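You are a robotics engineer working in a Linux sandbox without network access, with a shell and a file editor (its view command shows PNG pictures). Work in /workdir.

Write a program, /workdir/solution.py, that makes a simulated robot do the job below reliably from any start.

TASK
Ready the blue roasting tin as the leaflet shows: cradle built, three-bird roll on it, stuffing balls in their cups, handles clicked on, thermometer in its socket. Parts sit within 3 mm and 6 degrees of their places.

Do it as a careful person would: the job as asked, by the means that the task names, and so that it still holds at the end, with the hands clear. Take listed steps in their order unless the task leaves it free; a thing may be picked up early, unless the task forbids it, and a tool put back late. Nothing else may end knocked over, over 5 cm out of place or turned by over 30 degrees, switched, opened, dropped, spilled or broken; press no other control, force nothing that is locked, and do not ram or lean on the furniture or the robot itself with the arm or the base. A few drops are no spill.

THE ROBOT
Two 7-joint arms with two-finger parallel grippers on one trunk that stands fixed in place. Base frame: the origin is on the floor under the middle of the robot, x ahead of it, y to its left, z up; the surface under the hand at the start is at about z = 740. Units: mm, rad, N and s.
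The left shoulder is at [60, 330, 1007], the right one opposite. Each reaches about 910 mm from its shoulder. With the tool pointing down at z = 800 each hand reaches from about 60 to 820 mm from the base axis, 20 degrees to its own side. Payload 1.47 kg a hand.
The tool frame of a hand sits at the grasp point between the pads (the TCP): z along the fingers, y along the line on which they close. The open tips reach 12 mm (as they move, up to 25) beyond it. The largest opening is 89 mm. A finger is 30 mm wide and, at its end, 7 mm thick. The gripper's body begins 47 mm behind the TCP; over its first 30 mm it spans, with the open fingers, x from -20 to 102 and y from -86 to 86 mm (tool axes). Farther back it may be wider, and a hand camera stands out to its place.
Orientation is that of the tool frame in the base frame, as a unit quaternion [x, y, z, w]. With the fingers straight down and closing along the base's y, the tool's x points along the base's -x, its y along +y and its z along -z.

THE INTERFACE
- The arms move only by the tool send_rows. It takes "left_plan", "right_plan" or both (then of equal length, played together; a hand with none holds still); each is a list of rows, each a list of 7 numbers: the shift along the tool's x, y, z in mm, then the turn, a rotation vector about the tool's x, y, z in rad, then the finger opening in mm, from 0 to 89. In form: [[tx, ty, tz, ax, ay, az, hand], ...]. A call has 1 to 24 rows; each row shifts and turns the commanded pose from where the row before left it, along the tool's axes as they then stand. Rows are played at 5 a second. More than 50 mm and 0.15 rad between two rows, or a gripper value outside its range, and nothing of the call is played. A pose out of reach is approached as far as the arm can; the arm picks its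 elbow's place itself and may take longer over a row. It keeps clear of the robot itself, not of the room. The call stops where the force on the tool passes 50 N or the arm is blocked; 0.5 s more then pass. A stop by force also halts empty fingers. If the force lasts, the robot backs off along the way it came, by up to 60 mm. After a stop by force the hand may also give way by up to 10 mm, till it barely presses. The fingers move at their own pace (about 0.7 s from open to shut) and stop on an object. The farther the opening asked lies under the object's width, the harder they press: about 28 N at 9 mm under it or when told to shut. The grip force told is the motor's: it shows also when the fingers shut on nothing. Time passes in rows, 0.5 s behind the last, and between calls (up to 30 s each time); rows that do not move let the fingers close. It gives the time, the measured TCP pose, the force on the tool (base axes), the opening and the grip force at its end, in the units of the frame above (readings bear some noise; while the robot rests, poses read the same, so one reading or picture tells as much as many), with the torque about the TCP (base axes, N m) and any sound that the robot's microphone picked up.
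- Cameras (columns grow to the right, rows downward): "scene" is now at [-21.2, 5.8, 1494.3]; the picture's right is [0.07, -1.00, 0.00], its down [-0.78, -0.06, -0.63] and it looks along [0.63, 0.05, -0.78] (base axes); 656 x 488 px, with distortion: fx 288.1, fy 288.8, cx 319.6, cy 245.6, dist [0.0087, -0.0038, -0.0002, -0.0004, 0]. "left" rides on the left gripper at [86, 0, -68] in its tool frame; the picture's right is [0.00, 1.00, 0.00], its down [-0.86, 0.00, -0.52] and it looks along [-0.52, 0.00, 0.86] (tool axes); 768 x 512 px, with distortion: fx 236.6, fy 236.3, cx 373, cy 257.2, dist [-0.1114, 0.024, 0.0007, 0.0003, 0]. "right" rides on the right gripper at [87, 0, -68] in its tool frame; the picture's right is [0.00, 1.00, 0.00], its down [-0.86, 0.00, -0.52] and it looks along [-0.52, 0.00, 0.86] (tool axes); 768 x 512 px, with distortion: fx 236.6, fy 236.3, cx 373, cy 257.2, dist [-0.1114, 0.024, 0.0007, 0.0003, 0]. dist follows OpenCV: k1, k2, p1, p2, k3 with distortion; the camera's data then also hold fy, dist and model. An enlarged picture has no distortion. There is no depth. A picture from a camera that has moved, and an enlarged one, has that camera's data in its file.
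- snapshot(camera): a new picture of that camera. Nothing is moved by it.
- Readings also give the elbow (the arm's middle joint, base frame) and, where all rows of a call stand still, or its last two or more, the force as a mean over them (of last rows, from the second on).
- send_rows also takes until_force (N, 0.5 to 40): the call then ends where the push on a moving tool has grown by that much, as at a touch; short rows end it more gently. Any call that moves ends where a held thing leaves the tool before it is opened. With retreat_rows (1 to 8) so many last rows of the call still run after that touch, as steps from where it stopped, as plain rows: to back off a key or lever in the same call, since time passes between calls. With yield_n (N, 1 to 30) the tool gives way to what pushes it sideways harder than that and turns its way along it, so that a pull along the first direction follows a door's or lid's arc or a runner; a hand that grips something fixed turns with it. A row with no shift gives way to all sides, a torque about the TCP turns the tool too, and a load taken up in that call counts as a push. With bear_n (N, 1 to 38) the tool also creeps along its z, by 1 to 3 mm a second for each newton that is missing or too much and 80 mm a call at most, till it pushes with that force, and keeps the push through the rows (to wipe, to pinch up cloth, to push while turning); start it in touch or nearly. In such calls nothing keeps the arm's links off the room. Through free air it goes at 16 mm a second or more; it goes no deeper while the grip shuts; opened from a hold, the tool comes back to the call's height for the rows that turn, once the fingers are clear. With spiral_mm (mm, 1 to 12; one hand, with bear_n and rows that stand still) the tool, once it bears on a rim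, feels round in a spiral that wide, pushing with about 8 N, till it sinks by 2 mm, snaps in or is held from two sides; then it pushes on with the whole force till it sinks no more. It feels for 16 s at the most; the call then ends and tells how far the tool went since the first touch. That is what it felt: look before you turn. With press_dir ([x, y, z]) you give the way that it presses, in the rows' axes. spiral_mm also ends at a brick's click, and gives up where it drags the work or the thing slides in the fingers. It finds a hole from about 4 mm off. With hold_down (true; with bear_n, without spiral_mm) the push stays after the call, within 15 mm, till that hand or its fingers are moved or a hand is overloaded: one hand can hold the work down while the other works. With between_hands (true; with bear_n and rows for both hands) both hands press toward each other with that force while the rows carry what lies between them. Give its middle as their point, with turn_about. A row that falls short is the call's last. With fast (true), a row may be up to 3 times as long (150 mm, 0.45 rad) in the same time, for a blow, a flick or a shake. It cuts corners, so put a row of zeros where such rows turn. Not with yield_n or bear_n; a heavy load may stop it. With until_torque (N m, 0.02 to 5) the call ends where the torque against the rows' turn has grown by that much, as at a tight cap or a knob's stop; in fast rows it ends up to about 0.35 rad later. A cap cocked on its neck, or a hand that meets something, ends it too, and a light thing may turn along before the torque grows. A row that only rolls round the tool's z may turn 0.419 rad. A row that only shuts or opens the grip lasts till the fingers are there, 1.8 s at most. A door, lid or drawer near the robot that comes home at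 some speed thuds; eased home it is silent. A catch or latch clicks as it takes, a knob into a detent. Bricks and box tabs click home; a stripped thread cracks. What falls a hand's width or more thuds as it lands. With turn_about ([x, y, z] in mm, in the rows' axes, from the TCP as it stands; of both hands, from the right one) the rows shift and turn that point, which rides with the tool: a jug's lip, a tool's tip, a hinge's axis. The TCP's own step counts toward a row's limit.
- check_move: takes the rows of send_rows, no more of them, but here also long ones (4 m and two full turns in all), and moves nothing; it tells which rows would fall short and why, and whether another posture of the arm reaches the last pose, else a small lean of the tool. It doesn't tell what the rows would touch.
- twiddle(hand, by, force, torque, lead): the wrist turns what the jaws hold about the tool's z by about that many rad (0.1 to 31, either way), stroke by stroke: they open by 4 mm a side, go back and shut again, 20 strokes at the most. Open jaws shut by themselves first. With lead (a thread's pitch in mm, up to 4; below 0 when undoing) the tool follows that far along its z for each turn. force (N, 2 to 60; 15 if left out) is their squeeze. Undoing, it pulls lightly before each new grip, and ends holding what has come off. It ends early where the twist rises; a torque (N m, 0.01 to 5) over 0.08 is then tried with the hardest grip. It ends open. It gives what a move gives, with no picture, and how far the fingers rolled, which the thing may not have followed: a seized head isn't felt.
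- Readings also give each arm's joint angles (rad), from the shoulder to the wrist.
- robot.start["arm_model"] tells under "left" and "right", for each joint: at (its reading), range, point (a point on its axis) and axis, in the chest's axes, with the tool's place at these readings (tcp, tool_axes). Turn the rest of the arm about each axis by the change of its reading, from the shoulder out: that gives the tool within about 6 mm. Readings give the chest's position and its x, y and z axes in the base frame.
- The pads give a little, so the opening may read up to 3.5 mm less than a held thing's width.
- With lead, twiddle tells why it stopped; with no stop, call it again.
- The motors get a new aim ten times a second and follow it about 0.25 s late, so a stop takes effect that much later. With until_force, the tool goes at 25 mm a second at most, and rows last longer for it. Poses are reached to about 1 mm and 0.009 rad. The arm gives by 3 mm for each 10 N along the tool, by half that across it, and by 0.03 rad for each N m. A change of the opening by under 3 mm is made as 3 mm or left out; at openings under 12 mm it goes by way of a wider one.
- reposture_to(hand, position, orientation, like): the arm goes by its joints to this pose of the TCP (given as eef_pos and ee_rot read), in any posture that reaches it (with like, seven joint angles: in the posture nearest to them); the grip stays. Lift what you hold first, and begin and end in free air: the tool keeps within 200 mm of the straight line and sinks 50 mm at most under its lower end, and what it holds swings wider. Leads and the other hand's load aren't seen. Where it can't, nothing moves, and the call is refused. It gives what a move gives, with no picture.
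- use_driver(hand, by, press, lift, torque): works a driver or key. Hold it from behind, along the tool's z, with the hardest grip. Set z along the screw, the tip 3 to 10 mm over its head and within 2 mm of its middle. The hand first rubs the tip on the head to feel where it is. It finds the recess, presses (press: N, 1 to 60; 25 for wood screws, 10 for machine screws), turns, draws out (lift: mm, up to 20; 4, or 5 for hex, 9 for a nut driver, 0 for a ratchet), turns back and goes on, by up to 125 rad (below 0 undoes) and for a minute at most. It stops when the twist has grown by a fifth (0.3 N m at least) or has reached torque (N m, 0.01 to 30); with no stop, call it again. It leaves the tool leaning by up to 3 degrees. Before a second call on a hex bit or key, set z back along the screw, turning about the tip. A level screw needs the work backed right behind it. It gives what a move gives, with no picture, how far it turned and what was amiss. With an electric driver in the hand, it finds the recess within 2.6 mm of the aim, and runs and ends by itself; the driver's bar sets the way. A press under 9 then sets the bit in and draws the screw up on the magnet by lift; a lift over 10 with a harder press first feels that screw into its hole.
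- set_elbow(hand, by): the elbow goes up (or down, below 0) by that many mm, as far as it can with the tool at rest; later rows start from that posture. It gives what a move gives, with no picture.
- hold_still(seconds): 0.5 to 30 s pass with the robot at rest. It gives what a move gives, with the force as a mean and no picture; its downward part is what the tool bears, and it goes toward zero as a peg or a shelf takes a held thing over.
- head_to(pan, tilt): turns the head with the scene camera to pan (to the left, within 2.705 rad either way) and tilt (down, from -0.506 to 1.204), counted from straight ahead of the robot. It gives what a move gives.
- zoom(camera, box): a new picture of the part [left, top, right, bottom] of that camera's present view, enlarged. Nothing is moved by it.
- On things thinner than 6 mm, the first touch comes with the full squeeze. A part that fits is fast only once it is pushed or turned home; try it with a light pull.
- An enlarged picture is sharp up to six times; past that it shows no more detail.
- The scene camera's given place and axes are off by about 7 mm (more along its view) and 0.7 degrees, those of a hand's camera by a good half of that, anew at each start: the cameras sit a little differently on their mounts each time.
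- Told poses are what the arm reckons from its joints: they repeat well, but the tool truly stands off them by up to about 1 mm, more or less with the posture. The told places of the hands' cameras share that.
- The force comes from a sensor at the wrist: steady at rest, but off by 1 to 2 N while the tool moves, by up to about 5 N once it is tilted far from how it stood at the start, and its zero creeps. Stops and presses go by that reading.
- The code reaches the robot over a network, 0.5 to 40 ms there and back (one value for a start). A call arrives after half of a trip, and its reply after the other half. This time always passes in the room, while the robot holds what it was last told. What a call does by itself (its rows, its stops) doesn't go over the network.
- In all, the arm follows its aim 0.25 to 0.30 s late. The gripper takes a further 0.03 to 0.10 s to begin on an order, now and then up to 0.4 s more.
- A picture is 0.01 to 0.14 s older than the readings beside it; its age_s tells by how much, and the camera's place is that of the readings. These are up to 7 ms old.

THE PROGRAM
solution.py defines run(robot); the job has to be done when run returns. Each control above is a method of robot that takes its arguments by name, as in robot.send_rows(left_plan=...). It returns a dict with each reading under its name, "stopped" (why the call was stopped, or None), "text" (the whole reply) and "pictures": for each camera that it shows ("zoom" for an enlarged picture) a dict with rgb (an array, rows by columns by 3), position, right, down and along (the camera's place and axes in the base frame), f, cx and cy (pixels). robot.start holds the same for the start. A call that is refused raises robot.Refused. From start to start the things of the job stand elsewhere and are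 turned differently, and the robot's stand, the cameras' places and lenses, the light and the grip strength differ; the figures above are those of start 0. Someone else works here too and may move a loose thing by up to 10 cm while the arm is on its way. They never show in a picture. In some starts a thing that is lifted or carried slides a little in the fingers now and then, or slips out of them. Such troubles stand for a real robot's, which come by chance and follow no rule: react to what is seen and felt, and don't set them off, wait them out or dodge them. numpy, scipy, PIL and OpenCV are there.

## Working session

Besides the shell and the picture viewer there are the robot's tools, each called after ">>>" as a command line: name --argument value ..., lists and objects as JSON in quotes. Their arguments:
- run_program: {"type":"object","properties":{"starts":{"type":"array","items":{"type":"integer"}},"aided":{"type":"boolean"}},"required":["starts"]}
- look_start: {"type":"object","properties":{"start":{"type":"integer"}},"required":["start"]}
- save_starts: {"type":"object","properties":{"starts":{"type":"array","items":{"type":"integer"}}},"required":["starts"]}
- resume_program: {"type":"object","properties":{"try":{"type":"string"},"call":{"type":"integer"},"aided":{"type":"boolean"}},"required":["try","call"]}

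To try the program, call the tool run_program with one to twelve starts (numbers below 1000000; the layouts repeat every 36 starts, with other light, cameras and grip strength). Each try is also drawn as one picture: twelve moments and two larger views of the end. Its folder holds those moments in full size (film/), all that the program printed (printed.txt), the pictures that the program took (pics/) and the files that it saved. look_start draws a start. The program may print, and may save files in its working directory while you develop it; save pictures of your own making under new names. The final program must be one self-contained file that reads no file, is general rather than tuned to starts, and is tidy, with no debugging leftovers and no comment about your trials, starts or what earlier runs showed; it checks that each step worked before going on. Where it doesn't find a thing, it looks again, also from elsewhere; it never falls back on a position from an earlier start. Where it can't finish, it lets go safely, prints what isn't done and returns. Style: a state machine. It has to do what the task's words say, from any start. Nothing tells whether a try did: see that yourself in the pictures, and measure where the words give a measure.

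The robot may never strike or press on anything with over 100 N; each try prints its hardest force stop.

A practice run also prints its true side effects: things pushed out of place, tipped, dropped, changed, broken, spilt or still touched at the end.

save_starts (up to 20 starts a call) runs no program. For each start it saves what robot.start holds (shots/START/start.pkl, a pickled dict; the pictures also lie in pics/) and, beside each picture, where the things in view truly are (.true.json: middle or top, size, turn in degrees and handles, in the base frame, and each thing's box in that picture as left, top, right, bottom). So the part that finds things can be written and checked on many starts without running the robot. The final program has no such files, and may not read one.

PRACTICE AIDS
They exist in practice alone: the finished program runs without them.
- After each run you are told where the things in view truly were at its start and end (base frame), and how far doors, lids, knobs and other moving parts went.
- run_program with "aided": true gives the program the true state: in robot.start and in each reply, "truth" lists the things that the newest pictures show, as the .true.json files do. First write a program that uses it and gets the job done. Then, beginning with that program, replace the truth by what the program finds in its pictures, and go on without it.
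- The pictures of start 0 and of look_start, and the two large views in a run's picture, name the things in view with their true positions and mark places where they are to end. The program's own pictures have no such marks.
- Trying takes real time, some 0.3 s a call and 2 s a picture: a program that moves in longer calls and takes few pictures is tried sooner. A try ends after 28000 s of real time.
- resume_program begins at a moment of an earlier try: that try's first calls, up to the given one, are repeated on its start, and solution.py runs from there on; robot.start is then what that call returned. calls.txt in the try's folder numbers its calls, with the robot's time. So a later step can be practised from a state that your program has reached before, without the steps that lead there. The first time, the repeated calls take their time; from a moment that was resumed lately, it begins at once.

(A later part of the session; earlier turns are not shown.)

```bash
cd /workdir && sed -n 1,520p solution.py
```

```text
import copy
import functools
import itertools
from collections import Counter
from contextlib import suppress
from dataclasses import dataclass
from enum import Enum, auto

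import cv2
import numpy as np
from scipy.optimize import least_squares
from scipy.spatial import cKDTree
from scipy.spatial.transform import Rotation

# ---------------------------------------------------------------- rigid poses (4 x 4, mm)

X, Y, Z = np.eye(3)


def unit(v):
    v = np.asarray(v, float)
    return v / np.maximum(np.linalg.norm(v, axis=-1, keepdims=True), 1e-9)


def shift(x=0.0, y=0.0, z=0.0):
    T = np.eye(4)
    T[:3, 3] = x, y, z
    return T


def turn(axis, degrees):
    return twist([0, 0, 0, *(unit(axis) * degrees)])


def twist(v):
    """The pose with shift v[:3] and rotation vector v[3:] (degrees)."""
    T = shift(*v[:3])
    T[:3, :3] = cv2.Rodrigues(np.radians(np.asarray(v[3:], float)))[0]
    return T


def untwist(T):
    return np.r_[T[:3, 3], Rotation.from_matrix(T[:3, :3]).as_rotvec(degrees=True)]


def inverse(T):
    out = np.eye(4)
    out[:3, :3] = T[:3, :3].T
    out[:3, 3] = -T[:3, :3].T @ T[:3, 3]
    return out


def carry(T, points):
    return np.asarray(points, float) @ T[:3, :3].T + T[:3, 3]


def flat(x, y, z, yaw):
    return shift(x, y, z) @ turn(Z, yaw)


def yaw_of(T):
    return np.degrees(np.arctan2(T[1, 0], T[0, 0]))


def wrap(degrees, period=360.0):
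    return (degrees + period / 2) % period - period / 2


def apart(A, B):
    """Distance (mm) and angle (degrees) between two poses."""
    v = untwist(inverse(A) @ B)
    return np.linalg.norm(v[:3]), np.linalg.norm(v[3:])


def axes_pose(origin, x, z):
    z = unit(z)
    x = unit(x - z * (z @ x))
    T = shift(*origin)
    T[:3, :3] = np.c_[x, np.cross(z, x), z]
    return T


# ---------------------------------------------------------------- shapes

class Shape:
    """A part in its own frame: points on its edges, the convex solids that can hide them, and points on its skin."""

    PLANES = 14

    def __init__(self, spacing=3.0, mesh=5.0):
        self.spacing, self.mesh = spacing, mesh
        self.skin = np.zeros((0, 3))
        self.points = np.zeros((0, 3))
        self.tangents = np.zeros((0, 3))
        self.rounds = np.zeros((0, 7))
        self.solids = np.zeros((0, self.PLANES, 4))

    def _steps(self, length):
        n = max(1, int(round(length / self.spacing + 0.013)))
        return (np.arange(n)[:, None] + 0.5) / n

    def line(self, corners, T=np.eye(4), closed=False):
        corners = carry(T, corners)
        ends = np.roll(corners, -1, axis=0)
        for a, b in list(zip(corners, ends))[:None if closed else -1]:
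            points = a + self._steps(np.linalg.norm(b - a)) * (b - a)
            self.points = np.r_[self.points, points]
            self.tangents = np.r_[self.tangents, np.tile(unit(b - a), (len(points), 1))]
        return self

    def circle(self, radius, z, T=np.eye(4), first=0.0, sweep=360.0):
        a = np.radians(first + sweep * self._steps(max(np.radians(sweep) * radius, sweep / 36 * self.spacing)))
        self.points = np.r_[self.points, carry(T, np.c_[radius * np.cos(a), radius * np.sin(a), a * 0 + z])]
        self.tangents = np.r_[self.tangents, np.c_[-np.sin(a), np.cos(a), a * 0] @ T[:3, :3].T]
        return self

    def prism(self, outline, z0, z1, T=np.eye(4)):
        """A solid over a convex, anticlockwise outline."""
        outline = np.asarray(outline, float)
        self._cover(outline, z0, z1, T)
        side = unit(np.roll(outline, -1, axis=0) - outline)
        normals = np.r_[np.c_[side[:, 1], -side[:, 0], side[:, 0] * 0], [Z, -Z]]
        offsets = np.r_[(normals[:-2, :2] * outline).sum(1), z1, -z0]
        normals = normals @ T[:3, :3].T
        planes = np.c_[normals, offsets + normals @ T[:3, 3]]
        self.solids = np.r_[self.solids, planes[np.arange(self.PLANES) % len(planes)][None]]
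        return self

    def _cover(self, outline, z0, z1, T):
        def spread(a, b):
            return np.linspace(a, b, int(np.linalg.norm(np.subtract(b, a)) / self.mesh) + 2)

        rim = np.concatenate([spread(a, b)[:-1] for a, b in zip(outline, np.roll(outline, -1, axis=0))])
        grid = np.stack(np.meshgrid(*map(spread, outline.min(0), outline.max(0))), -1)[1:-1, 1:-1].reshape(-1, 2)
        inner = grid[[cv2.pointPolygonTest(outline.astype(np.float32), tuple(p), False) > 0 for p in grid]]
        layers = [(rim, z) for z in spread(z0, z1)] + [(inner, z0), (inner, z1)]
        self.skin = np.concatenate([self.skin] + [carry(T, np.c_[xy, np.full(len(xy), z)]) for xy, z in layers])

    def box(self, low, high, T=np.eye(4), edges=False):
        (x0, y0, z0), (x1, y1, z1) = np.minimum(low, high), np.maximum(low, high)
        outline = [(x0, y0), (x1, y0), (x1, y1), (x0, y1)]
        if edges:
            self.extrusion(outline, z0, z1, T)
        return self.prism(outline, z0, z1, T)

    def extrusion(self, outline, z0, z1, T=np.eye(4)):
        for z in (z0, z1):
            self.line([(x, y, z) for x, y in outline], T, closed=True)
        for x, y in outline:
            self.line([(x, y, z0), (x, y, z1)], T)
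        return self

    def cylinder(self, radius, z0, z1, T=np.eye(4), rims=(0, 1)):
        for k in rims:
            self.circle(radius, (z0, z1)[k], T)
        middles = carry(T, np.array([0, 0, z0]) + self._steps(z1 - z0) * [0, 0, z1 - z0])
        self.rounds = np.r_[self.rounds, np.c_[middles, np.tile([*T[:3, 2], radius], (len(middles), 1))]]
        a = np.radians(np.arange(12) * 30)
        return self.prism(np.c_[np.cos(a), np.sin(a)] * radius, z0, z1, T)

    def solids_at(self, T):
        normals = self.solids[..., :3] @ T[:3, :3].T
        return np.concatenate([normals, (self.solids[..., 3] + normals @ T[:3, 3])[..., None]], -1)

    def add(self, other, T=np.eye(4)):
        self.skin = np.r_[self.skin, carry(T, other.skin)]
        self.points = np.r_[self.points, carry(T, other.points)]
        self.tangents = np.r_[self.tangents, other.tangents @ T[:3, :3].T]
        r = other.rounds
        self.rounds = np.r_[self.rounds, np.c_[carry(T, r[:, :3]), r[:, 3:6] @ T[:3, :3].T, r[:, 6]]]
        self.solids = np.r_[self.solids, other.solids_at(T)]
        return self

    def edges(self, eye):
        """Edge points and tangents, with the outlines of the round parts as seen from eye."""
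        middles, axes, radii = self.rounds[:, :3], self.rounds[:, 3:6], self.rounds[:, 6:]
        sight = eye - middles
        sight -= axes * (sight * axes).sum(1, keepdims=True)
        sine = np.minimum(radii / np.maximum(np.linalg.norm(sight, axis=1, keepdims=True), 1e-6), 1)
        near = middles + radii * sine * unit(sight)
        side = radii * np.sqrt(1 - sine ** 2) * np.cross(axes, unit(sight))
        return np.r_[self.points, near + side, near - side], np.r_[self.tangents, axes, axes]


class Sphere(Shape):
    def __init__(self, radius):
        super().__init__()
        self.radius = radius
        for z in (0.3, 0.65, 0.95):
            self.cylinder(radius * np.sqrt(1.05 - z * z), -z * radius, z * radius, rims=())
        self.skin = unit(self.skin) * radius

    def edges(self, eye):
        sine = self.radius / np.linalg.norm(eye)
        rim = Shape(2.0).circle(self.radius * np.sqrt(1 - sine ** 2), self.radius * sine,
                                axes_pose((0, 0, 0), np.cross(eye, (0.1, 1, 0)), eye))
        return rim.points, rim.tangents


def hidden(points, eye, solids, margin=-0.2):
    """Which points lie behind (or in) one of the solids, grown by margin."""
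    out = np.zeros(len(points), bool)
    for planes in solids:
        room = planes[:, 3] + margin - points @ planes[:, :3].T
        rate = (eye - points) @ planes[:, :3].T
        t = room / np.where(np.abs(rate) < 1e-9, 1e-9, rate)
        out |= np.where(rate < -1e-9, t, 0).max(1).clip(0) < np.where(rate >= -1e-9, t, 1).min(1).clip(None, 1)
    return out


# ---------------------------------------------------------------- the kit, measured in mm

TABLE = 740.0
ALONG_X = axes_pose((0, 0, 0), Y, X)
HALF_TURNS = [np.eye(4), turn(Z, 180)]
CUPS = [(x, y) for x in (-99, -33, 33, 99) for y in (-85.7, 85.7)]
NOTCHES = [(0, 25.4), (21, 35.9), (-21, 35.9), (41.8, 42.0), (-41.8, 42.0)]
SLOT_X, SOCKET_X, TIN_FLOOR = 95.0, 129.3, 4.0


def tin_shape():
    """Origin on the table under the middle, x toward the thermometer's socket."""
    s = Shape(3.0)
    for radius, (k, (x, y)) in itertools.product((15, 12), enumerate([(135, 95), (95, 135)] * 2)):
        corner = turn(Z, 90 * k) @ shift(x, y)
        s.circle(radius, 28.85, corner, 0, 90).line([(radius, 0, 28.85), (radius, -2 * y, 28.85)], corner)
    for k in (1, -1):
        s.box((-147, k * 107, 0), (147, k * 110, 28.6)).box((k * 147, -107, 0), (k * 150, 107, 28.6))
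    for x, y in CUPS:
        s.circle(17.55, 9, shift(x, y)).circle(14.6, 9, shift(x, y))
    s.skin = np.r_[s.skin, s.points]
    for x, k in itertools.product((SLOT_X, -SLOT_X), (1, -1)):
        at = shift(x) @ np.diag([1.0, k, 1.0, 1.0])
        s.line([(-3.35, 58.25, 22.8), (3.35, 58.25, 22.8)], at)
        for j in (1, -1):
            s.box((x + j * 3.35, k * 29.85, 3), (x + j * 7.75, k * 62.5, 19.8))
            s.box((x + j * 5.4, k * 29.85, 3), (x + j * 7.75, k * 62.5, 22.8))
            s.line([(j * 5.4, 58.25, 22.8), (j * 5.4, 29.85, 22.8), (j * 7.75, 29.85, 22.8), (j * 7.75, 62.5, 22.8),
                    (0, 62.5, 22.8)], at)
            s.line([(j * 3.35, 58.25, 19.8), (j * 3.35, 29.85, 19.8)], at)
    s.cylinder(9.6, 3, 34.2, shift(SOCKET_X), rims=())
    return s.circle(8.5, 36, shift(SOCKET_X)).circle(4.3, 34.2, shift(SOCKET_X))


def frame_shape():
    """Origin in the middle of the lower edge, x across the plate."""
    s = Shape(2.0)
    half = [(57.8, 0), (57.8, 75.2), (47.85, 75.2), (46.05, 38.7), (37.5, 38.7), (37.5, 44.1), (34.75, 48.3),
            (28.15, 48.3), (25.4, 44.1), (25.4, 32.6), (16.6, 32.6), (16.6, 38.05), (13.85, 42.25), (7.2, 42.25),
            (4.45, 38.05), (4.45, 22.1)]
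    s.extrusion(half + [(-y, z) for y, z in half[::-1]], -3, 3, ALONG_X).box((-3, -57.8, 0), (3, 57.8, 22.1))
    for k in (1, -1):
        for y0, y1, z in ((4.45, 57.8, 32.6), (25.4, 57.8, 38.7), (4.45, 16.6, 38.05), (25.4, 37.5, 44.1),
                          (7.2, 13.85, 42.25), (28.15, 34.75, 48.3), (47.85, 57.8, 75.2)):
            s.box((-3, k * y0, 22), (3, k * y1, z))
        s.cylinder(3, 75.2, 86, shift(0, k * 53), rims=(1,)).circle(2, 87, shift(0, k * 53))
    return s


def rod_shape():
    s = Shape(3.0).cylinder(3.25, -101.4, 101.4, ALONG_X, rims=())
    s.spacing = 1.0
    return s.cylinder(5.9, 102, 108.3, ALONG_X).cylinder(5.9, -108.3, -102, ALONG_X)


def handle_shape():
    s = Shape(3.0).box((-66, -9, -7.5), (66, 9, 7.5), edges=True)
    s.spacing = 1.0
    for x, z in itertools.product((53, -53), (7.5, -7.5)):
        s.circle(3.3, z, shift(x))
    return s


def thermometer_shape():
    """Origin in the middle of the head, the stem along -z."""
    return Shape(2.0).cylinder(19.5, -5.7, 5.7).circle(17.7, 6.7).cylinder(4, -63, -5.7, rims=(0,))


def stand_shape():
    return Shape(2.0).cylinder(28, 0, 5).cylinder(11, 5, 33).circle(4.4, 32)


def roll_shape():
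    s = Shape(3.0).cylinder(28.9, -66, 66, ALONG_X, rims=()).cylinder(25.5, -73, 73, ALONG_X, rims=())
    s.rounds, s.solids[0, :, 3] = s.rounds[s.rounds[:, 6] > 28], s.solids[0, :, 3] - 1
    for x, side in itertools.product((-54.8, -27.4, 0, 27.4, 54.8), (0.9, -0.9)):
        s.circle(28.8, x + side, ALONG_X)
    return s.cylinder(23.8, -77.5, -73, ALONG_X, rims=(0,)).cylinder(23.8, 73, 77.5, ALONG_X, rims=(1,))


def squashed_roll_shape():
    s, section = Shape(3.0), np.diag([1, 0.85, 1.0, 1]) @ ALONG_X
    for x, radius in ((-77.5, 22.3), (-55, 28.3), (-27.5, 28.3), (0, 28.3), (27.5, 28.3), (55, 28.3), (77.5, 22.3)):
        s.circle(radius, x, section)
    a = np.radians(np.arange(12) * 30)
    return s.prism(np.c_[24 * np.cos(a), 28 * np.sin(a)], -70, 70, ALONG_X)


def tray_shape():
    s = Shape(4.0)
    for k in (1, -1):
        s.line([(-100, k * 119, 11), (100, k * 119, 11)]).line([(k * 119, -100, 11), (k * 119, 100, 11)])
    s.skin = np.r_[s.points, s.points * [0.96, 0.96, 0.8]]
    return s


def rack_shape(half, rail, height):
    """A plate with two rails along y."""
    s = Shape(4.0).box((-half[0], -half[1], 0), (*half, 7.5), edges=True)
    for k in (1, -1):
        s.box((k * rail[0], -half[1], 7), (k * rail[1], half[1], height))
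    return s


def leaflet_shape():
    """Origin in the middle of the lower edge; the board leans back toward +x."""
    board = Shape(5.0, 12.0).box((0, -210, 0), (1, 210, 305), turn(Y, 17.5), edges=True)
    return board.line([(0, -200, 9), (0, 200, 9)], turn(Y, 17.5))


def fingers_shape():
    """The edges of the fully open fingers that the hand's own camera sees, in the tool frame."""
    s = Shape(1.0)
    for ends, k in itertools.product((((15, 46.7, 10.3), (15, 50.6, 10.3)), ((12, 44.7, 10.8), (-12, 44.7, 10.8)),
                                      ((15, 52, 11), (15, 52, -1)), ((15, 44.3, 8), (15, 44.3, -24)),
                                      ((9, 57.35, 0), (9, 57.55, -22))), (1, -1)):
        s.line(np.multiply(ends, (1, k, 1)))
    return s


def room_shape():
    """Origin on the table's near left corner; its skin is the side wall with the window sill, and the back wall."""
    s = Shape(6.0).line([(0, -900, 0), (0, 0, 0), (807, 0, 0), (807, -200, 0)])
    s.skin = (Shape(mesh=16.0).prism([(-400, 0), (807, 0), (807, 0.1)], 0, 640).box((-400, -68, 225), (365, 0, 255))
              .prism([(807, 0), (807, -1000), (807.1, 0)], 0, 400)).skin
    return s


def fingertips(gap):
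    """How far the fingertips reach beyond the tool's origin at an opening."""
    return np.sqrt(55 ** 2 - (gap / 2 - 9) ** 2) - 30


@dataclass(eq=False)
class Grip:
    """A pose of the tool in a thing's frame, and how wide it leaves the thing. A rough grip only serves to shift it.

    The fingers go deeper by sink unless they touch the floor first, as their rounded ends would squeeze a thin thing out."""

    pose: np.ndarray
    width: float
    cost: float = 0.0
    rough: bool = False
    sink: float = 0.0


@dataclass(eq=False)
class Kind:
    """A sort of thing.

    rests: the ways it lies on a floor at z = 0, under the sign by which it is then first noticed.
    period: the turn on the floor after which it looks the same. proof: the least support that counts as seen.
    twins: moves that leave it the same. The fingers come wider than a grip's width by margin, shut under it by bite and let
    go by slack. squeeze: the light grip force that food is held with. squashed: how it looks in the fingers, if they change it.
    sidestep leads from one close look at it to the next (tool axes). tumbles: more ways it may lie after a fall.
    lays: the ways it is laid down on the table between two moves, the handiest first; its last rest if none are given.
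    alike: moves after which it looks much the same from above.
    leeway: how much farther than usual it may seem off its place, where it is hard to measure or its seat holds it."""

    name: str
    shape: Shape
    rests: dict
    period: float
    colour: str = ""
    proof: float = 0.4
    count: int = 1
    twins: list = ()
    grips: list = ()
    margin: float = 10.0
    bite: float = 10.0
    slack: float = 10.0
    squeeze: float = None
    squashed: "Kind" = None
    spin_axis: int = None
    sidestep: tuple = (0, 45, 0)
    tumbles: list = ()
    lays: list = ()
    alike: list = ()
    leeway: float = 0.0

    def __post_init__(self):
        self.lays = self.lays or [T for some in self.rests.values() for T in some][-1:]

    def locate(self, pictures, T, span, grain=0.7):
        span = np.array(span, float)
        if self is BALL:
            return locate_ball(pictures, T, span)
        if self.spin_axis is not None:
            span[3 + self.spin_axis] = 0
        return locate(pictures, self.shape, T, span, grain)


@dataclass(eq=False)
class Thing:
    kind: Kind
    pose: np.ndarray

    @property
    def skin(self):
        return carry(self.pose, self.kind.shape.skin)

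    @property
    def solids(self):
        return self.kind.shape.solids_at(self.pose)


def grips(width, depth, pitches=(0,), rolls=(0,), offsets=(0,), alongs=(0,), at=np.eye(4), cost=0.0, rough=False, sink=0.0):
    """Grips from above that close along y, the fingertips depth beyond the point at.

    alongs move that point along the thing's x, and offsets move the fingers along the tool's."""
    return [Grip(at @ shift(along) @ turn(X, 180) @ turn(Y, pitch) @ turn(X, roll) @ shift(offset, 0, depth - fingertips(width)),
                 width, cost + 0.03 * abs(offset + along) + 0.01 * abs(roll), rough, sink)
            for pitch, roll, offset, along in itertools.product(pitches, rolls, offsets, alongs)]


def spins(axis, angles, flips=(np.eye(4),)):
    return [turn(axis, angle) @ flip for angle in angles for flip in flips]


def handle_grips(pitch, roll):
    """Rough grips all along a handle, with the lowest corner of the open fingers just over the floor."""
    slope = np.abs((turn(Y, pitch) @ turn(X, roll))[2, :3])
    return grips(18, min((6 - slope[:2] @ (15, 21)) / slope[2], 0), (pitch,), (roll,), alongs=(0, 28, -28, 52, -52),
                 at=shift(pitch / 3), cost=0.02 * abs(pitch) + 0.05 * abs(roll), rough=True, sink=2)


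HANDLE_SLANTS = [*itertools.product((0, 20, -20, 35, -35), (0, 10, -10)), (50, 0), (-50, 0), (0, 17), (0, -17)]
FINGERS, IN_STAND = fingers_shape(), shift(0, 0, 68)
ON_RIM, ON_TIP = shift(0, 0, 19.4) @ turn(Y, 90), shift(0, 0, 20.5) @ turn(Y, 74.7)
FACE_UP, ABOUT_TO_FALL_FACE_UP = shift(0, 0, 7.5), shift(0, 0, 13) @ turn(X, 40)
POST_GRIPS = [grip for y, k, (pitch, z, offset, depth) in itertools.product((52.3, -52.3), (1, -1), (
    (0, 62, 0, 4), (25, 66, 0, 8), (45, 63, -15, 3), (55, 64, -15, 2.6), (80, 66, 0, -0.5), (100, 66, 0, -0.5),
    (120, 56, 15, 2.4), (135, 56, 15, 3)))
    for grip in grips(11, depth, (k * pitch,), offsets=(k * offset,), at=shift(0, y, z), rough=True, sink=2)]
EDGE_GRIPS = [grip for k in (1, -1)
              for grip in grips(42.3, 2, at=shift(0, 0, 21.1) @ turn(Y, 90 * k) @ turn(Z, 90), cost=1.0, rough=True, sink=2)]
STEM_GRIPS = [grip for pitch, z in ((45, -51), (30, -39), (15, -31), (15, -42), (0, -25), (0, -37), (-15, -26), (-15, -38),
                                    (-30, -28), (-30, -40), (-45, -32), (-45, -48), (-60, -50))
              for grip in grips(8, 5, (pitch,), (0, 12, -12), at=shift(0, 0, z) @ turn(Y, 90), cost=1.0, rough=True)]
ROOM = Kind("table", room_shape(), {}, 360)
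LEAFLET = Kind("leaflet", leaflet_shape(), {}, 360)
TIN = Kind("tin", tin_shape(), {"blue": [np.eye(4)]}, 180, "blue", 0.3)
TRAY = Kind("tray", tray_shape(), {"white": [np.eye(4)]}, 90, "white")
STAND = Kind("stand", stand_shape(), {"brown": [np.eye(4)]}, 0, "brown", 0.5)
FRAME = Kind("frame", frame_shape(), {"rack": [shift(0, 0, 8)]}, 180, proof=0.36, count=2, twins=HALF_TURNS,
             grips=grips(6, 0, (0, 8, 16, -8, -16), at=flat(0, 0, 19, 90)) + POST_GRIPS + EDGE_GRIPS, margin=14, slack=14,
             lays=[np.eye(4), shift(0, 0, 3) @ turn(Y, 90)],
             tumbles=[shift(0, 0, z) @ turn(Y, tilt) for z, tilt in ((1, 0), (3, 25), (3, 50), (3, 70), (3.5, 90), (22, 104))])
ROD = Kind("rod", rod_shape(), {"rack": [shift(0, 0, 19.5)], "lines": [shift(0, 0, 6)]}, 180, proof=0.28, count=5,
           twins=spins(X, range(-30, 31, 5), HALF_TURNS),
           grips=grips(6.5, 7, (0, 10, -10), sink=1.5) + grips(6.5, 4.5, (0, 10, -10, 20, -20), cost=2.0, sink=3)
           + grips(6.5, 4.5, (0, 15, -15), alongs=(20, -20, 40, -40, 60, -60), rough=True, sink=3)
           + grips(6.5, 2, (10, -10), alongs=(0, 40, -40), cost=3.0, rough=True, sink=3),
           margin=9, slack=9, spin_axis=0, tumbles=[shift(0, 0, z) @ turn(Y, tilt) for z, tilt in ((40, 0), (28, 12), (28, -12))])
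ROLL = Kind("roll", roll_shape(), {"meat": [shift(0, 0, 28.3)]}, 180, "meat", 0.3,
            twins=spins(X, range(-20, 21, 5), HALF_TURNS),
            grips=grips(46.5, 11) + grips(46.5, 10.3, (10, -10), cost=0.5) + grips(46.5, 9.5, (20, -20), cost=1.5),
            margin=24, bite=1.5, slack=15, squeeze=4.3, spin_axis=0, leeway=1.2, tumbles=[shift(0, 0, 60)],
            alike=[shift(27.4 * strings) for strings in (1, -1, 2, -2)],
            squashed=Kind("squashed roll", squashed_roll_shape(), {}, 180, proof=0.3, spin_axis=0))
BALL = Kind("ball", Sphere(15.5), {"crust": [shift(0, 0, 15.3)]}, 0, "crust", 0.45, count=8,
            twins=spins(Z, range(0, 360, 15)),
            grips=grips(31, 5, (0, 4, 7, 10, 16, 23, 30, -10), (0, 8, -8), (0, 4, -4))
            + grips(31, 3.5, (0, 4, 7, 10, 20), (15, -15, 21, -21), (0, 4), cost=0.5)
            + grips(31, 5, (38,), rough=True) + grips(31, 3.5, (45, 50, 55), rough=True),
            margin=11, bite=2.6, slack=6, squeeze=2.3, sidestep=(-70, 0, 0), leeway=1.0, tumbles=[shift(0, 0, 50)])
HANDLE = Kind("handle", handle_shape(), {"red": [FACE_UP]}, 180, "red", 0.5, count=2, twins=HALF_TURNS,
              grips=grips(18, 0, (0, 10, -10, 20, -20)) + grips(15, -2.5, (0, 8, -8), at=turn(X, 90), rough=True)
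              + [grip for pitch, roll in HANDLE_SLANTS for grip in handle_grips(pitch, roll)],
              slack=5, leeway=np.inf, lays=[FACE_UP, ABOUT_TO_FALL_FACE_UP], alike=[turn(X, 90)],
              tumbles=[shift(0, 0, 9) @ turn(X, 90), *(shift(0, 0, z) @ turn(Y, tilt) for z, tilt in ((45, 0), (25, 15), (25, -15)))])
THERMOMETER = Kind("thermometer", thermometer_shape(), {"corners": [ON_RIM, ON_TIP]}, 360, proof=0.28,
                   twins=spins(Z, range(0, 360, 10)),
                   grips=grips(39, 6, (0, 10, 20, 30))
                   + grips(39, 7, (-22, -30, -38, -45, -52), offsets=(0, 6), cost=0.5)
                   + grips(39, 7, (36, 42, 48), offsets=(0, -6, 6), cost=0.5)
                   + grips(39, 5, (60, -60, 75, -75, 90, -90, 105, -105, 120, -120), rough=True)
                   + grips(13, -7, (0, 20, -20), at=turn(X, 90), rough=True)
                   + STEM_GRIPS,
                   margin=11, slack=5, spin_axis=2, leeway=1.5, lays=[ON_TIP, ON_RIM],
                   tumbles=[IN_STAND, shift(0, 0, 6.7) @ turn(Y, 180), shift(0, 0, 25) @ turn(Y, 125)])
PARTS = FRAME, ROD, ROLL, BALL, HANDLE, THERMOMETER


class Rack:
    """The rack in which all the parts of a kind lie side by side: its own kind, their kind as one row, their slots."""

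    def __init__(self, kind, shape, slots):
        self.kind, row = Kind("rack", shape, {}, 180), Shape()
        self.slots = [slot @ kind.rests["rack"][0] for slot in slots]
        for slot in self.slots:
            row.add(kind.shape, slot)
        self.row = Kind(kind.name + "s", row, {"rack": [np.eye(4)]}, 180, proof=kind.proof)


RACKS = {FRAME: Rack(FRAME, rack_shape((45, 50), (17, 31), 21), [shift(x) for x in (-24, 24)]),
         ROD: Rack(ROD, rack_shape((70, 77), (55, 65), 24), [shift(0, y) for y in range(-64, 65, 32)])}


@dataclass(eq=False)
class Place:
    """Where a part belongs in the tin's frame; part is what sits there.

    Where the fingers have no room farther down, the part is let go of drop mm higher. It goes in from entry mm above that."""

    kind: Kind
    pose: np.ndarray
    entry: float
    drop: float = 0.0
    part: Thing = None
```

```bash
cd /workdir && sed -n 520,1020p solution.py
```

```text
    part: Thing = None


def leaflet_steps():
    """The places of all parts, in the leaflet's order. Places in one list may be filled in any order."""
    rods = [Place(ROD, shift(0, y, TIN_FLOOR + z), 14) for y, z in NOTCHES]
    return [[Place(FRAME, shift(x, 0, TIN_FLOOR), 20) for x in (SLOT_X, -SLOT_X)],
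            rods[:1], rods[1:3], rods[3:],
            [Place(ROLL, shift(0, 0, TIN_FLOOR + 59.4), 3)],
            [Place(BALL, shift(x, y, TIN_FLOOR + 15.3), 3) for x, y in CUPS],
            [Place(HANDLE, flat(x, 0, TIN_FLOOR + 75.2 + 7.5, 90), 6, 6) for x in (SLOT_X, -SLOT_X)],
            [Place(THERMOMETER, shift(SOCKET_X, 0, TIN_FLOOR + 63.6), 14, 17.4)]]


# ---------------------------------------------------------------- pictures and model fitting

def camera_pose(data):
    T = shift(*data["position"])
    u, _, v = np.linalg.svd(np.array([data["right"], data["down"], data["along"]]).T)
    T[:3, :3] = u @ v
    return T


class Picture:
    """An enlarged, undistorted picture. screens are solids (base frame) that may stand in the way."""

    def __init__(self, data, mount=np.eye(4)):
        self.rgb = np.ascontiguousarray(data["rgb"])
        self.told = camera_pose(data)
        self.pose = self.told @ mount
        self.f, self.centre = data["f"], np.array([data["cx"], data["cy"]])
        self.screens = self.fingers = []
        self.size = np.array(self.rgb.shape[1::-1])
        self.tone = cv2.GaussianBlur(np.log(self.rgb.astype(np.float32) + 25), (0, 0), 0.9)
        self.fields = {}

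    @property
    def eye(self):
        return self.pose[:3, 3]

    def project(self, points, pose=None):
        local = carry(inverse(self.pose if pose is None else pose), points)
        return self.f * local[..., :2] / np.maximum(local[..., 2:], 1.0) + self.centre

    def rays(self, pixels):
        pixels = (np.asarray(pixels, float) - self.centre) / self.f
        return unit(np.concatenate([pixels, np.ones_like(pixels[..., :1])], -1)) @ self.pose[:3, :3].T

    def at_height(self, pixels, z):
        rays = self.rays(pixels)
        return self.eye + rays * (z - self.eye[2]) / np.minimum(rays[..., 2:], -0.02)

    def scale(self, point):
        """Pixels per mm at a point."""
        return self.f / max((point - self.eye) @ self.pose[:3, 2], 10.0)

    def shows(self, pixels, border=4):
        return ((pixels >= border) & (pixels < self.size - border)).all(-1)

    def field(self, blur):
        """Edge direction as a doubled-angle complex number: 1 long on a clear edge, 0 on a plain surface."""
        blur = round(blur * 2) / 2
        if blur not in self.fields:
            if blur:
                field = cv2.GaussianBlur(self.field(0).view(np.float32).reshape(*self.size[::-1], 2), (0, 0), blur)
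            else:
                gx, gy = (cv2.Sobel(self.tone, -1, *d, scale=0.125) for d in ((1, 0), (0, 1)))
                xx, yy, xy = (cv2.GaussianBlur((a * b).sum(2), (0, 0), 0.7) for a, b in ((gx, gx), (gy, gy), (gx, gy)))
                floor = 8 * np.median((xx + yy)[::4, ::4]) + 2e-4
                field = np.dstack([xx - yy, 2 * xy]) / (xx + yy + floor)[..., None]
            self.fields[blur] = np.ascontiguousarray(field, np.float32).view(np.complex64)[..., 0]
        return self.fields[blur]

    def outline(self, shape, T, most=None, framed=True, screened=True):
        """The shape's edges that this picture shows: points (shape frame), pixels and normals."""
        eye = carry(inverse(T), self.eye)
        points, tangents = shape.edges(eye)
        pixels = self.project(carry(T, points))
        keep = (self.shows(pixels) | (not framed)) & (np.abs((unit(points - eye) * tangents).sum(1)) < 0.95)
        keep[keep] = ~hidden(points[keep], eye, shape.solids)
        keep[keep] = ~hidden(carry(T, points[keep]), self.eye, self.screens * screened, 1.0)
        index = np.flatnonzero(keep)
        if most and len(index) > most:
            index = index[np.linspace(0, len(index) - 1, most).astype(int)]
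        along = unit(self.project(carry(T, points[index] + 0.2 * tangents[index])) - pixels[index])
        return points[index], pixels[index], along[:, ::-1] * [-1, 1]

    def without(self, things):
        """A copy that lacks the edges which these things account for."""
        field, masks = self.field(0), np.zeros((12, *self.size[::-1]), np.uint8)
        for thing in things:
            _, pixels, normals = self.outline(thing.kind.shape, thing.pose)
            scale = self.scale(thing.pose[:3, 3])
            headings = np.rint(np.arctan2(normals[:, 1], normals[:, 0]) * 12 / np.pi).astype(int) % 12
            for pixel, along, heading in zip(pixels, 2 * scale * normals[:, ::-1] * [1, -1], headings):
                cv2.line(masks[heading], *np.rint([pixel - along, pixel + along]).astype(int).tolist(), 1, int(4 * scale) + 1)
        masks = masks | np.roll(masks, 1, 0) | np.roll(masks, -1, 0)
        headings = np.rint(np.angle(field) * 6 / np.pi).astype(int) % 12
        rest = copy.copy(self)
        rest.fields = {0: field * (np.take_along_axis(masks, headings[None], 0)[0] == 0)}
        return rest

    def agreement(self, pixels, normals, blur=0.0):
        """Per edge point: 1 where the picture has an edge in that direction, about 0 elsewhere."""
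        u, v = np.moveaxis(np.clip(np.rint(pixels), 0, self.size - 1).astype(np.int32), -1, 0)
        return (self.field(blur)[v, u] * (normals[..., 0] - 1j * normals[..., 1]) ** 2).real * self.shows(pixels, 1)

    def matches(self, shape, T, reach):
        """For each shown edge point, the picture's edge across it, at most reach pixels away."""
        points, pixels, normals = self.outline(shape, T)
        if not len(points):
            return points, pixels, normals, np.zeros(0)
        steps = np.arange(-int(reach) - 3, int(reach) + 3.01, 0.5)
        profile = 0
        for side in (-2, 0, 2):
            grid = ((pixels + side * normals[:, ::-1] * [1, -1])[:, None] + steps[:, None] * normals[:, None])
            profile = profile + cv2.remap(self.tone, grid.astype(np.float32), None, cv2.INTER_LINEAR,
                                          borderMode=cv2.BORDER_REPLICATE) / 3
        slope = np.linalg.norm(profile[:, 4:] - profile[:, :-4], axis=2) / 2
        steps = steps[3:-3]
        left, middle, right = slope[:, :-2], slope[:, 1:-1], slope[:, 2:]
        merit = np.sqrt(middle) * np.exp(-0.5 * (steps / reach) ** 2) * ((middle >= left) & (middle > right))
        row, best = np.arange(len(points)), merit.argmax(1)
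        left, middle, right = left[row, best], middle[row, best], right[row, best]
        offset = steps[best] + 0.25 * (right - left) / np.maximum(2 * middle - left - right, 1e-6)
        found = pixels + offset[:, None] * normals
        weight = self.agreement(found, normals).clip(0) * (merit[row, best] > 0)
        keep = weight > 0.15
        return points[keep], found[keep], normals[keep], weight[keep]


def from_above(pictures, low, high, scale=1.25):
    """Pictures from one place, joined into one that looks straight down on the table between low and high."""
    eye = pictures[0].eye
    data = dict(position=eye, right=-Y, down=-X, along=-Z, f=scale * (eye[2] - TABLE),
                cx=scale * (high[1] - eye[1]), cy=scale * (high[0] - eye[0]))
    size = (int(scale * (high[1] - low[1])), int(scale * (high[0] - low[0])))

    def lens(f, cx, cy):
        return np.array([[f, 0, cx], [0, f, cy], [0, 0, 1.0]])

    rays = camera_pose(data)[:3, :3] @ np.linalg.inv(lens(data["f"], data["cx"], data["cy"]))
    total = np.zeros((*size[::-1], 4), np.float32)
    for picture in pictures:
        across, down = (np.minimum(np.arange(n), np.arange(n)[::-1]).clip(2, 40) - 2 for n in picture.size)
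        weight = (np.outer(down, across)[..., None] ** 2).astype(np.float32)
        layer = cv2.warpPerspective(np.dstack([picture.rgb * weight, weight]),
                                    lens(picture.f, *picture.centre) @ picture.pose[:3, :3].T @ rays, size,
                                    flags=cv2.INTER_LINEAR | cv2.WARP_INVERSE_MAP)
        total += layer
    return Picture(dict(data, rgb=(total[..., :3] / np.maximum(total[..., 3:], 1e-3)).astype(np.uint8)))


def misfit(picture, match, T, camera=None):
    """Robust residuals (pixels) of matched edges for a pose of the shape, and of the camera."""
    points, pixels, normals, weight = match
    error = ((picture.project(carry(T, points), camera) - pixels) * normals).sum(1)
    return np.sign(error) * np.sqrt(weight * np.log1p(error ** 2))


def support(pictures, shape, T):
    """How much of the shape's outline the pictures bear out, from 0 to 1."""
    values = np.concatenate([p.agreement(*p.outline(shape, T)[1:]) for p in pictures])
    return values.sum() / (len(values) + 8)


def search(pictures, shape, T, span, grain=0.7):
    """The best pose within span (mm and degrees along and about the shape's axes) of T, coarse to fine."""
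    span = np.array(span, float)
    random = np.random.default_rng(0)
    size = np.sqrt((shape.edges(carry(inverse(T), pictures[0].eye))[0] ** 2).mean(0))
    lever = np.r_[1, 1, 1, np.radians(np.sqrt((size ** 2).sum() - size ** 2)).clip(0.1)]
    views = [(p, *p.outline(shape, T, 260)) for p in pictures]
    views = [view for view in views if len(view[1])]
    if not views:
        return T
    step = grain
    while np.prod(np.ceil(2 * span * lever / step).clip(1)) > 5000:
        step *= 1.15
    counts = np.ceil(2 * span * lever / step).clip(1).astype(int)
    trials = np.array(list(itertools.product(*[(np.arange(n) + 0.5) / n * 2 - 1 for n in counts]))) * span
    while True:
        turns = Rotation.from_rotvec(trials[:, 3:], degrees=True).as_matrix().astype(np.float32)
        score = 0
        for picture, points, _, normals in views:
            M = (inverse(picture.pose) @ T).astype(np.float32)
            local = points.astype(np.float32) @ (M[:3, :3] @ turns).transpose(0, 2, 1) + carry(M, trials[:, None, :3])
            pixels = picture.f * local[..., :2] / np.maximum(local[..., 2:], 1) + picture.centre
            blur = min(0.4 * step * picture.scale(T[:3, 3]), 14)
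            score = score + picture.agreement(pixels, normals, blur).sum(1)
        best = trials[np.argsort(-score)[:30]]
        if step <= grain:
            return T @ twist(best[0])
        spread = np.minimum(0.8 * step / lever, span)
        trials = np.r_[best, (best[:, None] + random.uniform(-1, 1, (len(best), 40, 6)) * spread).reshape(-1, 6)]
        step *= 0.55


def refine(pictures, shape, T, span, prior=None):
    """T fitted to the edges nearby; it stays near prior, the more so the smaller span is."""
    span = np.array(span, float)
    free = span > 0
    prior = T if prior is None else prior
    v = untwist(inverse(prior) @ T)

    def pose(values):
        v[free] = values
        return prior @ twist(v)

    for reach in (1.2, 0.8, 0.6):
        found = [(p, p.matches(shape, T, max(1.5, reach * p.scale(T[:3, 3])))) for p in pictures]
        result = least_squares(lambda values: np.concatenate(
            [misfit(p, m, pose(values)) for p, m in found] + [4 * values / span[free]]),
            v[free].copy(), method="lm", max_nfev=80, ftol=1e-4)
        T = pose(result.x)
    return T


def locate(pictures, shape, T, span, grain=0.7):
    """The pose near T that fits the pictures best, and its support."""
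    T = refine(pictures, shape, search(pictures, shape, T, span, grain), span, T)
    return T, support(pictures, shape, T)


# ---------------------------------------------------------------- finding things on the table

def morph(mask, operation, size):
    return cv2.morphologyEx(mask.astype(np.uint8), operation, np.ones((size, size), np.uint8)) > 0


class Overview:
    """A picture from above, with colour masks. What has been accounted for is wiped from it."""

    def __init__(self, picture):
        self.picture, self.whole = copy.copy(picture), picture
        self.free = np.ones(picture.rgb.shape[:2], bool)
        self.wipe(morph(picture.rgb.max(2) == 0, cv2.MORPH_DILATE, 9))
        red, green, blue = np.moveaxis(cv2.GaussianBlur(picture.tone, (0, 0), 1.2), 2, 0)
        tints = np.stack([red - blue, green - (red + blue) / 2, (red + green + blue) / 3])
        plain = self.free & (np.abs(tints[0] - np.median(tints[0][self.free])) < 0.1)
        warm, green, light = tints - np.median(tints[:, plain], axis=1)[:, None, None]
        brown = morph((warm > 0.12) & (green > -0.17) & (green < -0.005) & (light < -0.1), cv2.MORPH_OPEN, 3)
        self.masks = {
            "blue": morph(morph(warm < -0.25, cv2.MORPH_OPEN, 5), cv2.MORPH_CLOSE, 110),
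            "white": morph(light > 0.15, cv2.MORPH_CLOSE, 50),
            "red": morph((green < -0.17) & (warm > 0.35), cv2.MORPH_CLOSE, 9),
            "brown": morph(brown, cv2.MORPH_CLOSE, 9),
            "rack": morph(morph(brown, cv2.MORPH_CLOSE, 35), cv2.MORPH_DILATE, 21),
            "crust": (warm > 0.2) & (green > -0.03) & (green < 0.11) & (light < 0.35),
            "meat": morph((warm > 0.17) & (np.abs(green) < 0.07) & (light > 0.05), cv2.MORPH_CLOSE, 45),
            "tinted": morph((warm > 0.2) | (np.abs(green) > 0.07), cv2.MORPH_OPEN, 5)}

    def wipe(self, mask):
        self.free &= ~mask
        self.picture.fields = {0: self.picture.field(0) * self.free}

    def cover(self, thing):
        mask = np.zeros(self.free.shape, np.uint8)
        cv2.fillConvexPoly(mask, cv2.convexHull(self.picture.project(thing.skin).astype(np.int32)), 1)
        self.wipe(morph(mask, cv2.MORPH_DILATE, 7))

    def sample(self, mask, points):
        pixels = self.picture.project(points)
        u, v = np.moveaxis(np.clip(np.rint(pixels), 0, self.picture.size - 1).astype(np.int32), -1, 0)
        return mask[v, u] & self.picture.shows(pixels, 0)

    def seeds(self, kind, sign):
        """The pixels on which the origin of such a thing could be."""
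        if sign == "lines":
            return np.abs(self.picture.field(7)) > 0.12
        if sign == "edges":
            return cv2.GaussianBlur(np.abs(self.picture.field(0)), (0, 0), 8) > 0.12
        if sign == "corners":
            mixed = cv2.GaussianBlur(np.abs(self.picture.field(1)), (0, 0), 13) - np.abs(self.picture.field(13))
            return mixed > max(0.05, 1.6 * np.median(mixed[self.free]))
        breadth = np.median(np.ptp(kind.shape.skin, axis=0)) if sign == kind.colour else 0
        return morph(self.masks[sign] & self.free, cv2.MORPH_ERODE, int(breadth * 0.4) + 1)

    def leads(self, kind, sign, rests, low, high, tumbled=False):
        """Scores and rough poses between low and high at which the picture looks like this kind of thing, the best first."""
        picture, shape, seeds = self.picture, kind.shape, self.seeds(kind, sign)
        middle, size = shape.skin.mean(0), np.ptp(shape.skin, axis=0).max()
        step, period = max(3.0, size / 55), 360 if tumbled and kind is FRAME else kind.period
        yaws = np.linspace(0, period, int(np.radians(period) * size / 3 / step) + 1, endpoint=False)
        grid = np.stack(np.meshgrid(np.arange(low[0], high[0], step), np.arange(low[1], high[1], step), [TABLE]), -1)
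        grid, leads = grid.reshape(-1, 3), []
        field = np.pad(picture.field(0.4 * step * picture.scale(grid[0])), 1)
        for rest in rests:
            origins = grid[self.sample(seeds, grid + rest[:3, 3])]
            tiles = np.floor((origins[:, :2] - low) / (130 if tumbled else 260)) @ [100, 1]
            for tile, yaw in itertools.product(np.unique(tiles), yaws):
                spots = origins[tiles == tile]
                T = flat(*spots.mean(0), yaw) @ rest
                offsets = (spots - spots.mean(0))[:, None]
                points, pixels, normals = picture.outline(shape, T, 70, framed=False, screened=False)
                scales = (picture.f / (picture.eye[2] - carry(T, points)[:, 2])).astype(np.float32)
                u, v = ((np.float32(pixels[:, k] + 1.5) - np.float32(offsets[..., 1 - k]) * scales)
                        .clip(0, picture.size[k] + 1).astype(np.int32) for k in (0, 1))
                scores = (field[v, u] @ np.complex64((normals @ [1, -1j]) ** 2)).real / max(len(points), 1)
                if kind.colour:
                    inner = carry(T, 0.85 * shape.skin[::len(shape.skin) // 30] + 0.15 * middle)
                    scores *= self.sample(self.masks[kind.colour], inner + offsets).mean(1)
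                for _ in range(kind.count + 1):
                    k = scores.argmax()
                    leads.append((scores[k], shift(*offsets[k, 0]) @ T))
                    scores[np.linalg.norm(offsets[:, 0] - offsets[k, 0], axis=1) < 14] = -1
        return sorted((lead for lead in leads if lead[0] > 0.25 * kind.proof), key=lambda lead: -lead[0])

    def hunt(self, kind, low, high, count=1, others=(), wipe=True):
        """Up to count things of a kind, clear of each other and of the others. The usual ways to lie come first."""
        things = []
        for sign, rests in kind.rests.items():
            tried, wanted = {}, count - len(things)
            for _, T in self.leads(kind, sign, rests, np.array(low), np.array(high)) if wanted else ():
                if len(tried) < 2 * wanted + 3 and not any(overlap(Thing(kind, T), other)
                                                           for other in (*tried, *things, *others)):
                    T, proof = locate([self.picture], kind.shape, T, level_span(T, 5, 5 * bool(kind.period)), 1.0)
                    tried[Thing(kind, T)] = proof
            for thing in sorted(tried, key=tried.get, reverse=True):
                if len(things) < count and tried[thing] > kind.proof and not any(overlap(thing, t) for t in things):
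                    things.append(thing)
            for thing in things if wipe else ():
                self.cover(thing)
        return things

    def lumps(self):
        """Points on whatever coloured things are left: the flat brown racks, and the rest as tall as it may be."""
        picture = self.picture
        pixels = np.stack(np.meshgrid(*(np.arange(2, n, 5) for n in picture.size)), -1).reshape(-1, 2)
        racks = morph(self.masks["brown"] & self.free, cv2.MORPH_OPEN, 13)
        spots = picture.at_height(pixels, TABLE + 7)
        points = [spots[self.sample(racks, spots)]]
        other = morph(morph(self.masks["tinted"] & self.free & ~self.masks["rack"], cv2.MORPH_OPEN, 9),
                      cv2.MORPH_CLOSE, 15)
        spots = picture.at_height(pixels, TABLE)
        for _ in range(12):
            spots = spots[self.sample(other, spots)] + [0, 0, 6]
            points.append(spots)
        return np.concatenate(points)


def level_span(T, slide, spin, rise=0.0, tilt=0.0):
    """A span for locate: slide and spin on the floor, rise and tilt off it."""
    span = np.repeat([slide, tilt], 3).astype(float)
    upward = np.abs(T[2, :3]).argmax()
    span[upward], span[3 + upward] = rise, spin
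    return span


def overlap(a, b):
    """Whether two things would take up the same room."""
    if np.linalg.norm(a.pose[:3, 3] - b.pose[:3, 3]) > 300:
        return False
    return (cKDTree(b.skin).query(a.skin[::3], distance_upper_bound=6)[0] < 6).mean() > 0.08


def ball_in(picture, centre):
    """The ray to the middle of the ball near centre, its outline (mm, about the middle) and how sure that is."""
    warmth = cv2.GaussianBlur(picture.tone[..., 0] - picture.tone[..., 2], (0, 0), 0.35 * picture.scale(centre))
    angles = np.radians(np.arange(0, 360, 6))
    spokes, distance = np.c_[np.cos(angles), np.sin(angles)], np.linalg.norm(centre - picture.eye)
    for reach in (12, 6, 3, 3):
        disc = axes_pose(centre, picture.pose[:3, 0], centre - picture.eye)
        radii = np.arange(15.6 - reach - 1, 15.6 + reach + 1, 0.1)
        points = centre + (spokes @ disc[:3, :2].T)[:, None] * radii[:, None]
        pixels = picture.project(points)
        profile = cv2.remap(warmth, pixels.astype(np.float32), None, cv2.INTER_LINEAR, borderMode=cv2.BORDER_REPLICATE)
        drop = profile[:, :-20] - profile[:, 20:]
        rows, best = np.arange(len(angles)), drop.argmax(1)
        shown = picture.shows(pixels[rows, best + 20]) & ~hidden(points[:, len(radii) // 2], picture.eye,
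                                                                 picture.screens, 1.0)
        good = shown & (drop[rows, best] > 0.08)
        if good.sum() < 15:
            return disc[:3, 2], spokes * 15.6, 0.0
        rim = spokes[good] * radii[best[good] + 10, None]
        fit = least_squares(lambda v: np.r_[np.linalg.norm(rim - v[:2], axis=1) - v[2], (v[2] - 15.6) * (reach > 3) * 9],
                            [0, 0, 15.6], loss="cauchy", f_scale=1.5)
        centre = picture.eye + distance * unit(carry(disc, (*fit.x[:2], 0)) - picture.eye)
    close = np.abs(fit.fun[:-1]) < 2.2
    return unit(centre - picture.eye), (rim - fit.x[:2])[close], close.sum() / shown.sum() * (abs(fit.x[2] - 15.6) < 2)


def locate_ball(pictures, T, span):
    """Like locate, for the lumpy balls: where the rays to their middles meet. These seem 1 mm too high from the side."""
    weights, sums, proofs, middle = np.diag((0.4 / np.maximum(span[:3], 0.05)) ** 2), np.zeros(3), [], T[:3, 3] + Z
    for picture in pictures:
        ray, _, proof = ball_in(picture, middle)
        across = (np.eye(3) - np.outer(ray, ray)) * (proof > BALL.proof)
        weights, sums = weights + across, sums + across @ (picture.eye - middle)
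        proofs.append(proof)
    return shift(*np.linalg.solve(weights, sums)) @ T, max(proofs)


def calibrate(*targets):
    """The mount of the camera that saw the targets, and how far each of them stands off its expected pose.

    A target is a shape, how far off it may be (mm, degrees) and its views: a picture, the expected and the seen pose."""
    slack = np.array([(6, 6, 12, 0.7, 0.7, 0.7)] + [target[1] for target in targets], float)
    views = [(k, shape, *view) for k, (shape, _, some) in enumerate(targets, 1) for view in some]
    v = np.zeros(slack.size)

    def poses(values):
        return [twist(row) for row in values.reshape(-1, 6) * slack]

    def residuals(values):
        offs = poses(values)
        return np.concatenate([misfit(p, match, expected @ offs[k], p.told @ offs[0])
                               for (k, _, p, expected, _), match in zip(views, found)] + [2 * values])

    for reach in (1.2, 1.0, 0.7, 0.6):
        found = [p.matches(shape, seen, max(1.5, reach * p.scale(seen[:3, 3]))) for _, shape, p, _, seen in views]
        v = least_squares(residuals, v, method="lm", max_nfev=1500, ftol=1e-5).x
        views = [(k, shape, p, expected, expected @ poses(v)[k]) for k, shape, p, expected, _ in views]
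        for view in views:
            view[2].pose = view[2].told @ poses(v)[0]
    return poses(v)


def finger_views(pictures):
    """Views of the open fingers for calibrate, from the pictures of one hand's camera."""
    bare = [copy.copy(picture) for picture in pictures]
    for picture in bare:
        picture.screens = []
    offs = [inverse(p.tool) @ locate([p], FINGERS, p.tool, [9, 9, 12, 0, 0, 1], 0.5)[0] for p in bare]
    off = max(offs, key=lambda off: sum(support([p], FINGERS, p.tool @ off) for p in bare))
    return [(picture, picture.tool, picture.tool @ off) for picture in bare]


# ---------------------------------------------------------------- what an arm can reach, and the room it needs

def shoulder(side):
    return np.array([60.0, 330.0 * side, 1007.0])


def parking_place(side):
    return np.array([230.0, 360.0, 1200.0] if side > 0 else [260.0, -450.0, 1170.0])


def dot(a, b):
    return (a * b).sum(-1)


def reaching_out(side, T):
    """Whether the tool points far out in line with the arm. There the wrist can straighten without having to flip."""
    reach = (T[..., :3, 3] - shoulder(side)) * [1, 1, 0]
    outward, z = unit(reach), T[..., :3, 2]
    return (dot(reach, outward) > 760) & (dot(z, outward) > 0.6) & (np.abs(dot(z, np.cross(Z, outward))) < 0.11)


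def posture(side, T):
    """Joint angles with the elbow up, and the places of elbow and wrist, for tool poses T (any leading axes)."""
    upper, fore, upper_bend, fore_bend = 297.7, 351.2, 0.177, 0.223
    x, z = T[..., :3, 0], T[..., :3, 2]
    flange = T[..., :3, 3] - 247 * z - shoulder(side)
    forearm, upward, in_line = unit(flange * [1, 1, 0]), unit(Z - z * z[..., 2:]), reaching_out(side, T)
    for _ in range(6):
        straight = in_line & (dot(forearm, upward) < 0.3)
        offset = np.where(straight[..., None], upward, unit(forearm - z * dot(forearm, z)[..., None]))
        wrist = flange - 76 * offset
        span, outward = np.linalg.norm(wrist, axis=-1), unit(wrist * [1, 1, 0])
        rise = np.arcsin(wrist[..., 2] / span)
        at_shoulder = np.arccos(((upper ** 2 + span ** 2 - fore ** 2) / (2 * upper * span)).clip(-1, 1))
        at_wrist = np.arccos(((fore ** 2 + span ** 2 - upper ** 2) / (2 * fore * span)).clip(-1, 1))
        pitch = (rise - at_wrist - fore_bend)[..., None]
        forearm = outward * np.cos(pitch) + Z * np.sin(pitch)

    def angle(a, b, axis):
        return np.arctan2(dot(np.cross(a, b), axis), dot(a, b))

    joints = np.stack([-side * angle(X, outward, Z), np.pi / 2 - rise - at_shoulder - upper_bend, 0 * span,
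                       upper_bend + fore_bend + at_shoulder + at_wrist,
                       -side * angle(np.cross(Z, outward), np.cross(offset, z), forearm),
                       np.arctan2(dot(forearm, offset), dot(forearm, z)), -side * angle(offset, x, z)], -1)
    lift = (rise + at_shoulder)[..., None]
    return joints, shoulder(side) + upper * (outward * np.cos(lift) + Z * np.sin(lift)), shoulder(side) + wrist


def strain(side, T, ease=0.0):
    """How awkward tool poses are for the arm; infinite where it can't take them. ease widens the limits."""
    joints = posture(side, T)[0]
    to_other_hand = np.linalg.norm(T[..., :3, 3] - 247 * T[..., :3, 2] - parking_place(-side) - 60 * Z, axis=-1)
    inward, q = joints[..., 0], np.moveaxis(np.abs(joints), -1, 0)
    able = ((inward < 1.3 + ease) & (q[3] > 0.66 - ease) & (q[3] < 2.9) & (q[4] < 1.9 + ease)
            & ((q[5] > 0.3 - ease) | reaching_out(side, T)) & (q[5] < 2.6) & (q[6] < 2.75 + ease)
            & (to_other_hand > 200 - 200 * ease))
    cost = (2.5 * (inward - 0.6).clip(0) + 6 * (-0.6 - joints[..., 1]).clip(0) + 6 * (0.95 - q[3]).clip(0)
            + 0.3 * q[4] + 3 * (0.6 - joints[..., 5]).clip(0) + 0.1 * q[6] + 2 * (q[6] - 1.9).clip(0))
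    return np.where(able, cost, np.inf)


def finger_boxes(gap):
    """Boxes (low and high corner, tool frame) round the finger on the +y side: pad, backing and links."""
    y, tip = gap / 2, fingertips(gap)
    return np.array([[(-15, y, tip - 45), (15, y + 7, tip)],
                     [(-9, y, tip - 45), (9, y + 13, tip - 9)],
                     [(-15, max(y - 20, 0), -47), (15, y + 18, tip - 41)],
                     [(-9, y, -80), (9, y + 34, tip - 51)],
                     [(-9, y, -85), (9, min(y + 52, 86), tip - 60)]])


BODY_BOXES = np.array([[(-26, 0, -85), (26, 52, -47)], [(-38, 0, -170), (38, 52, -85)],
```

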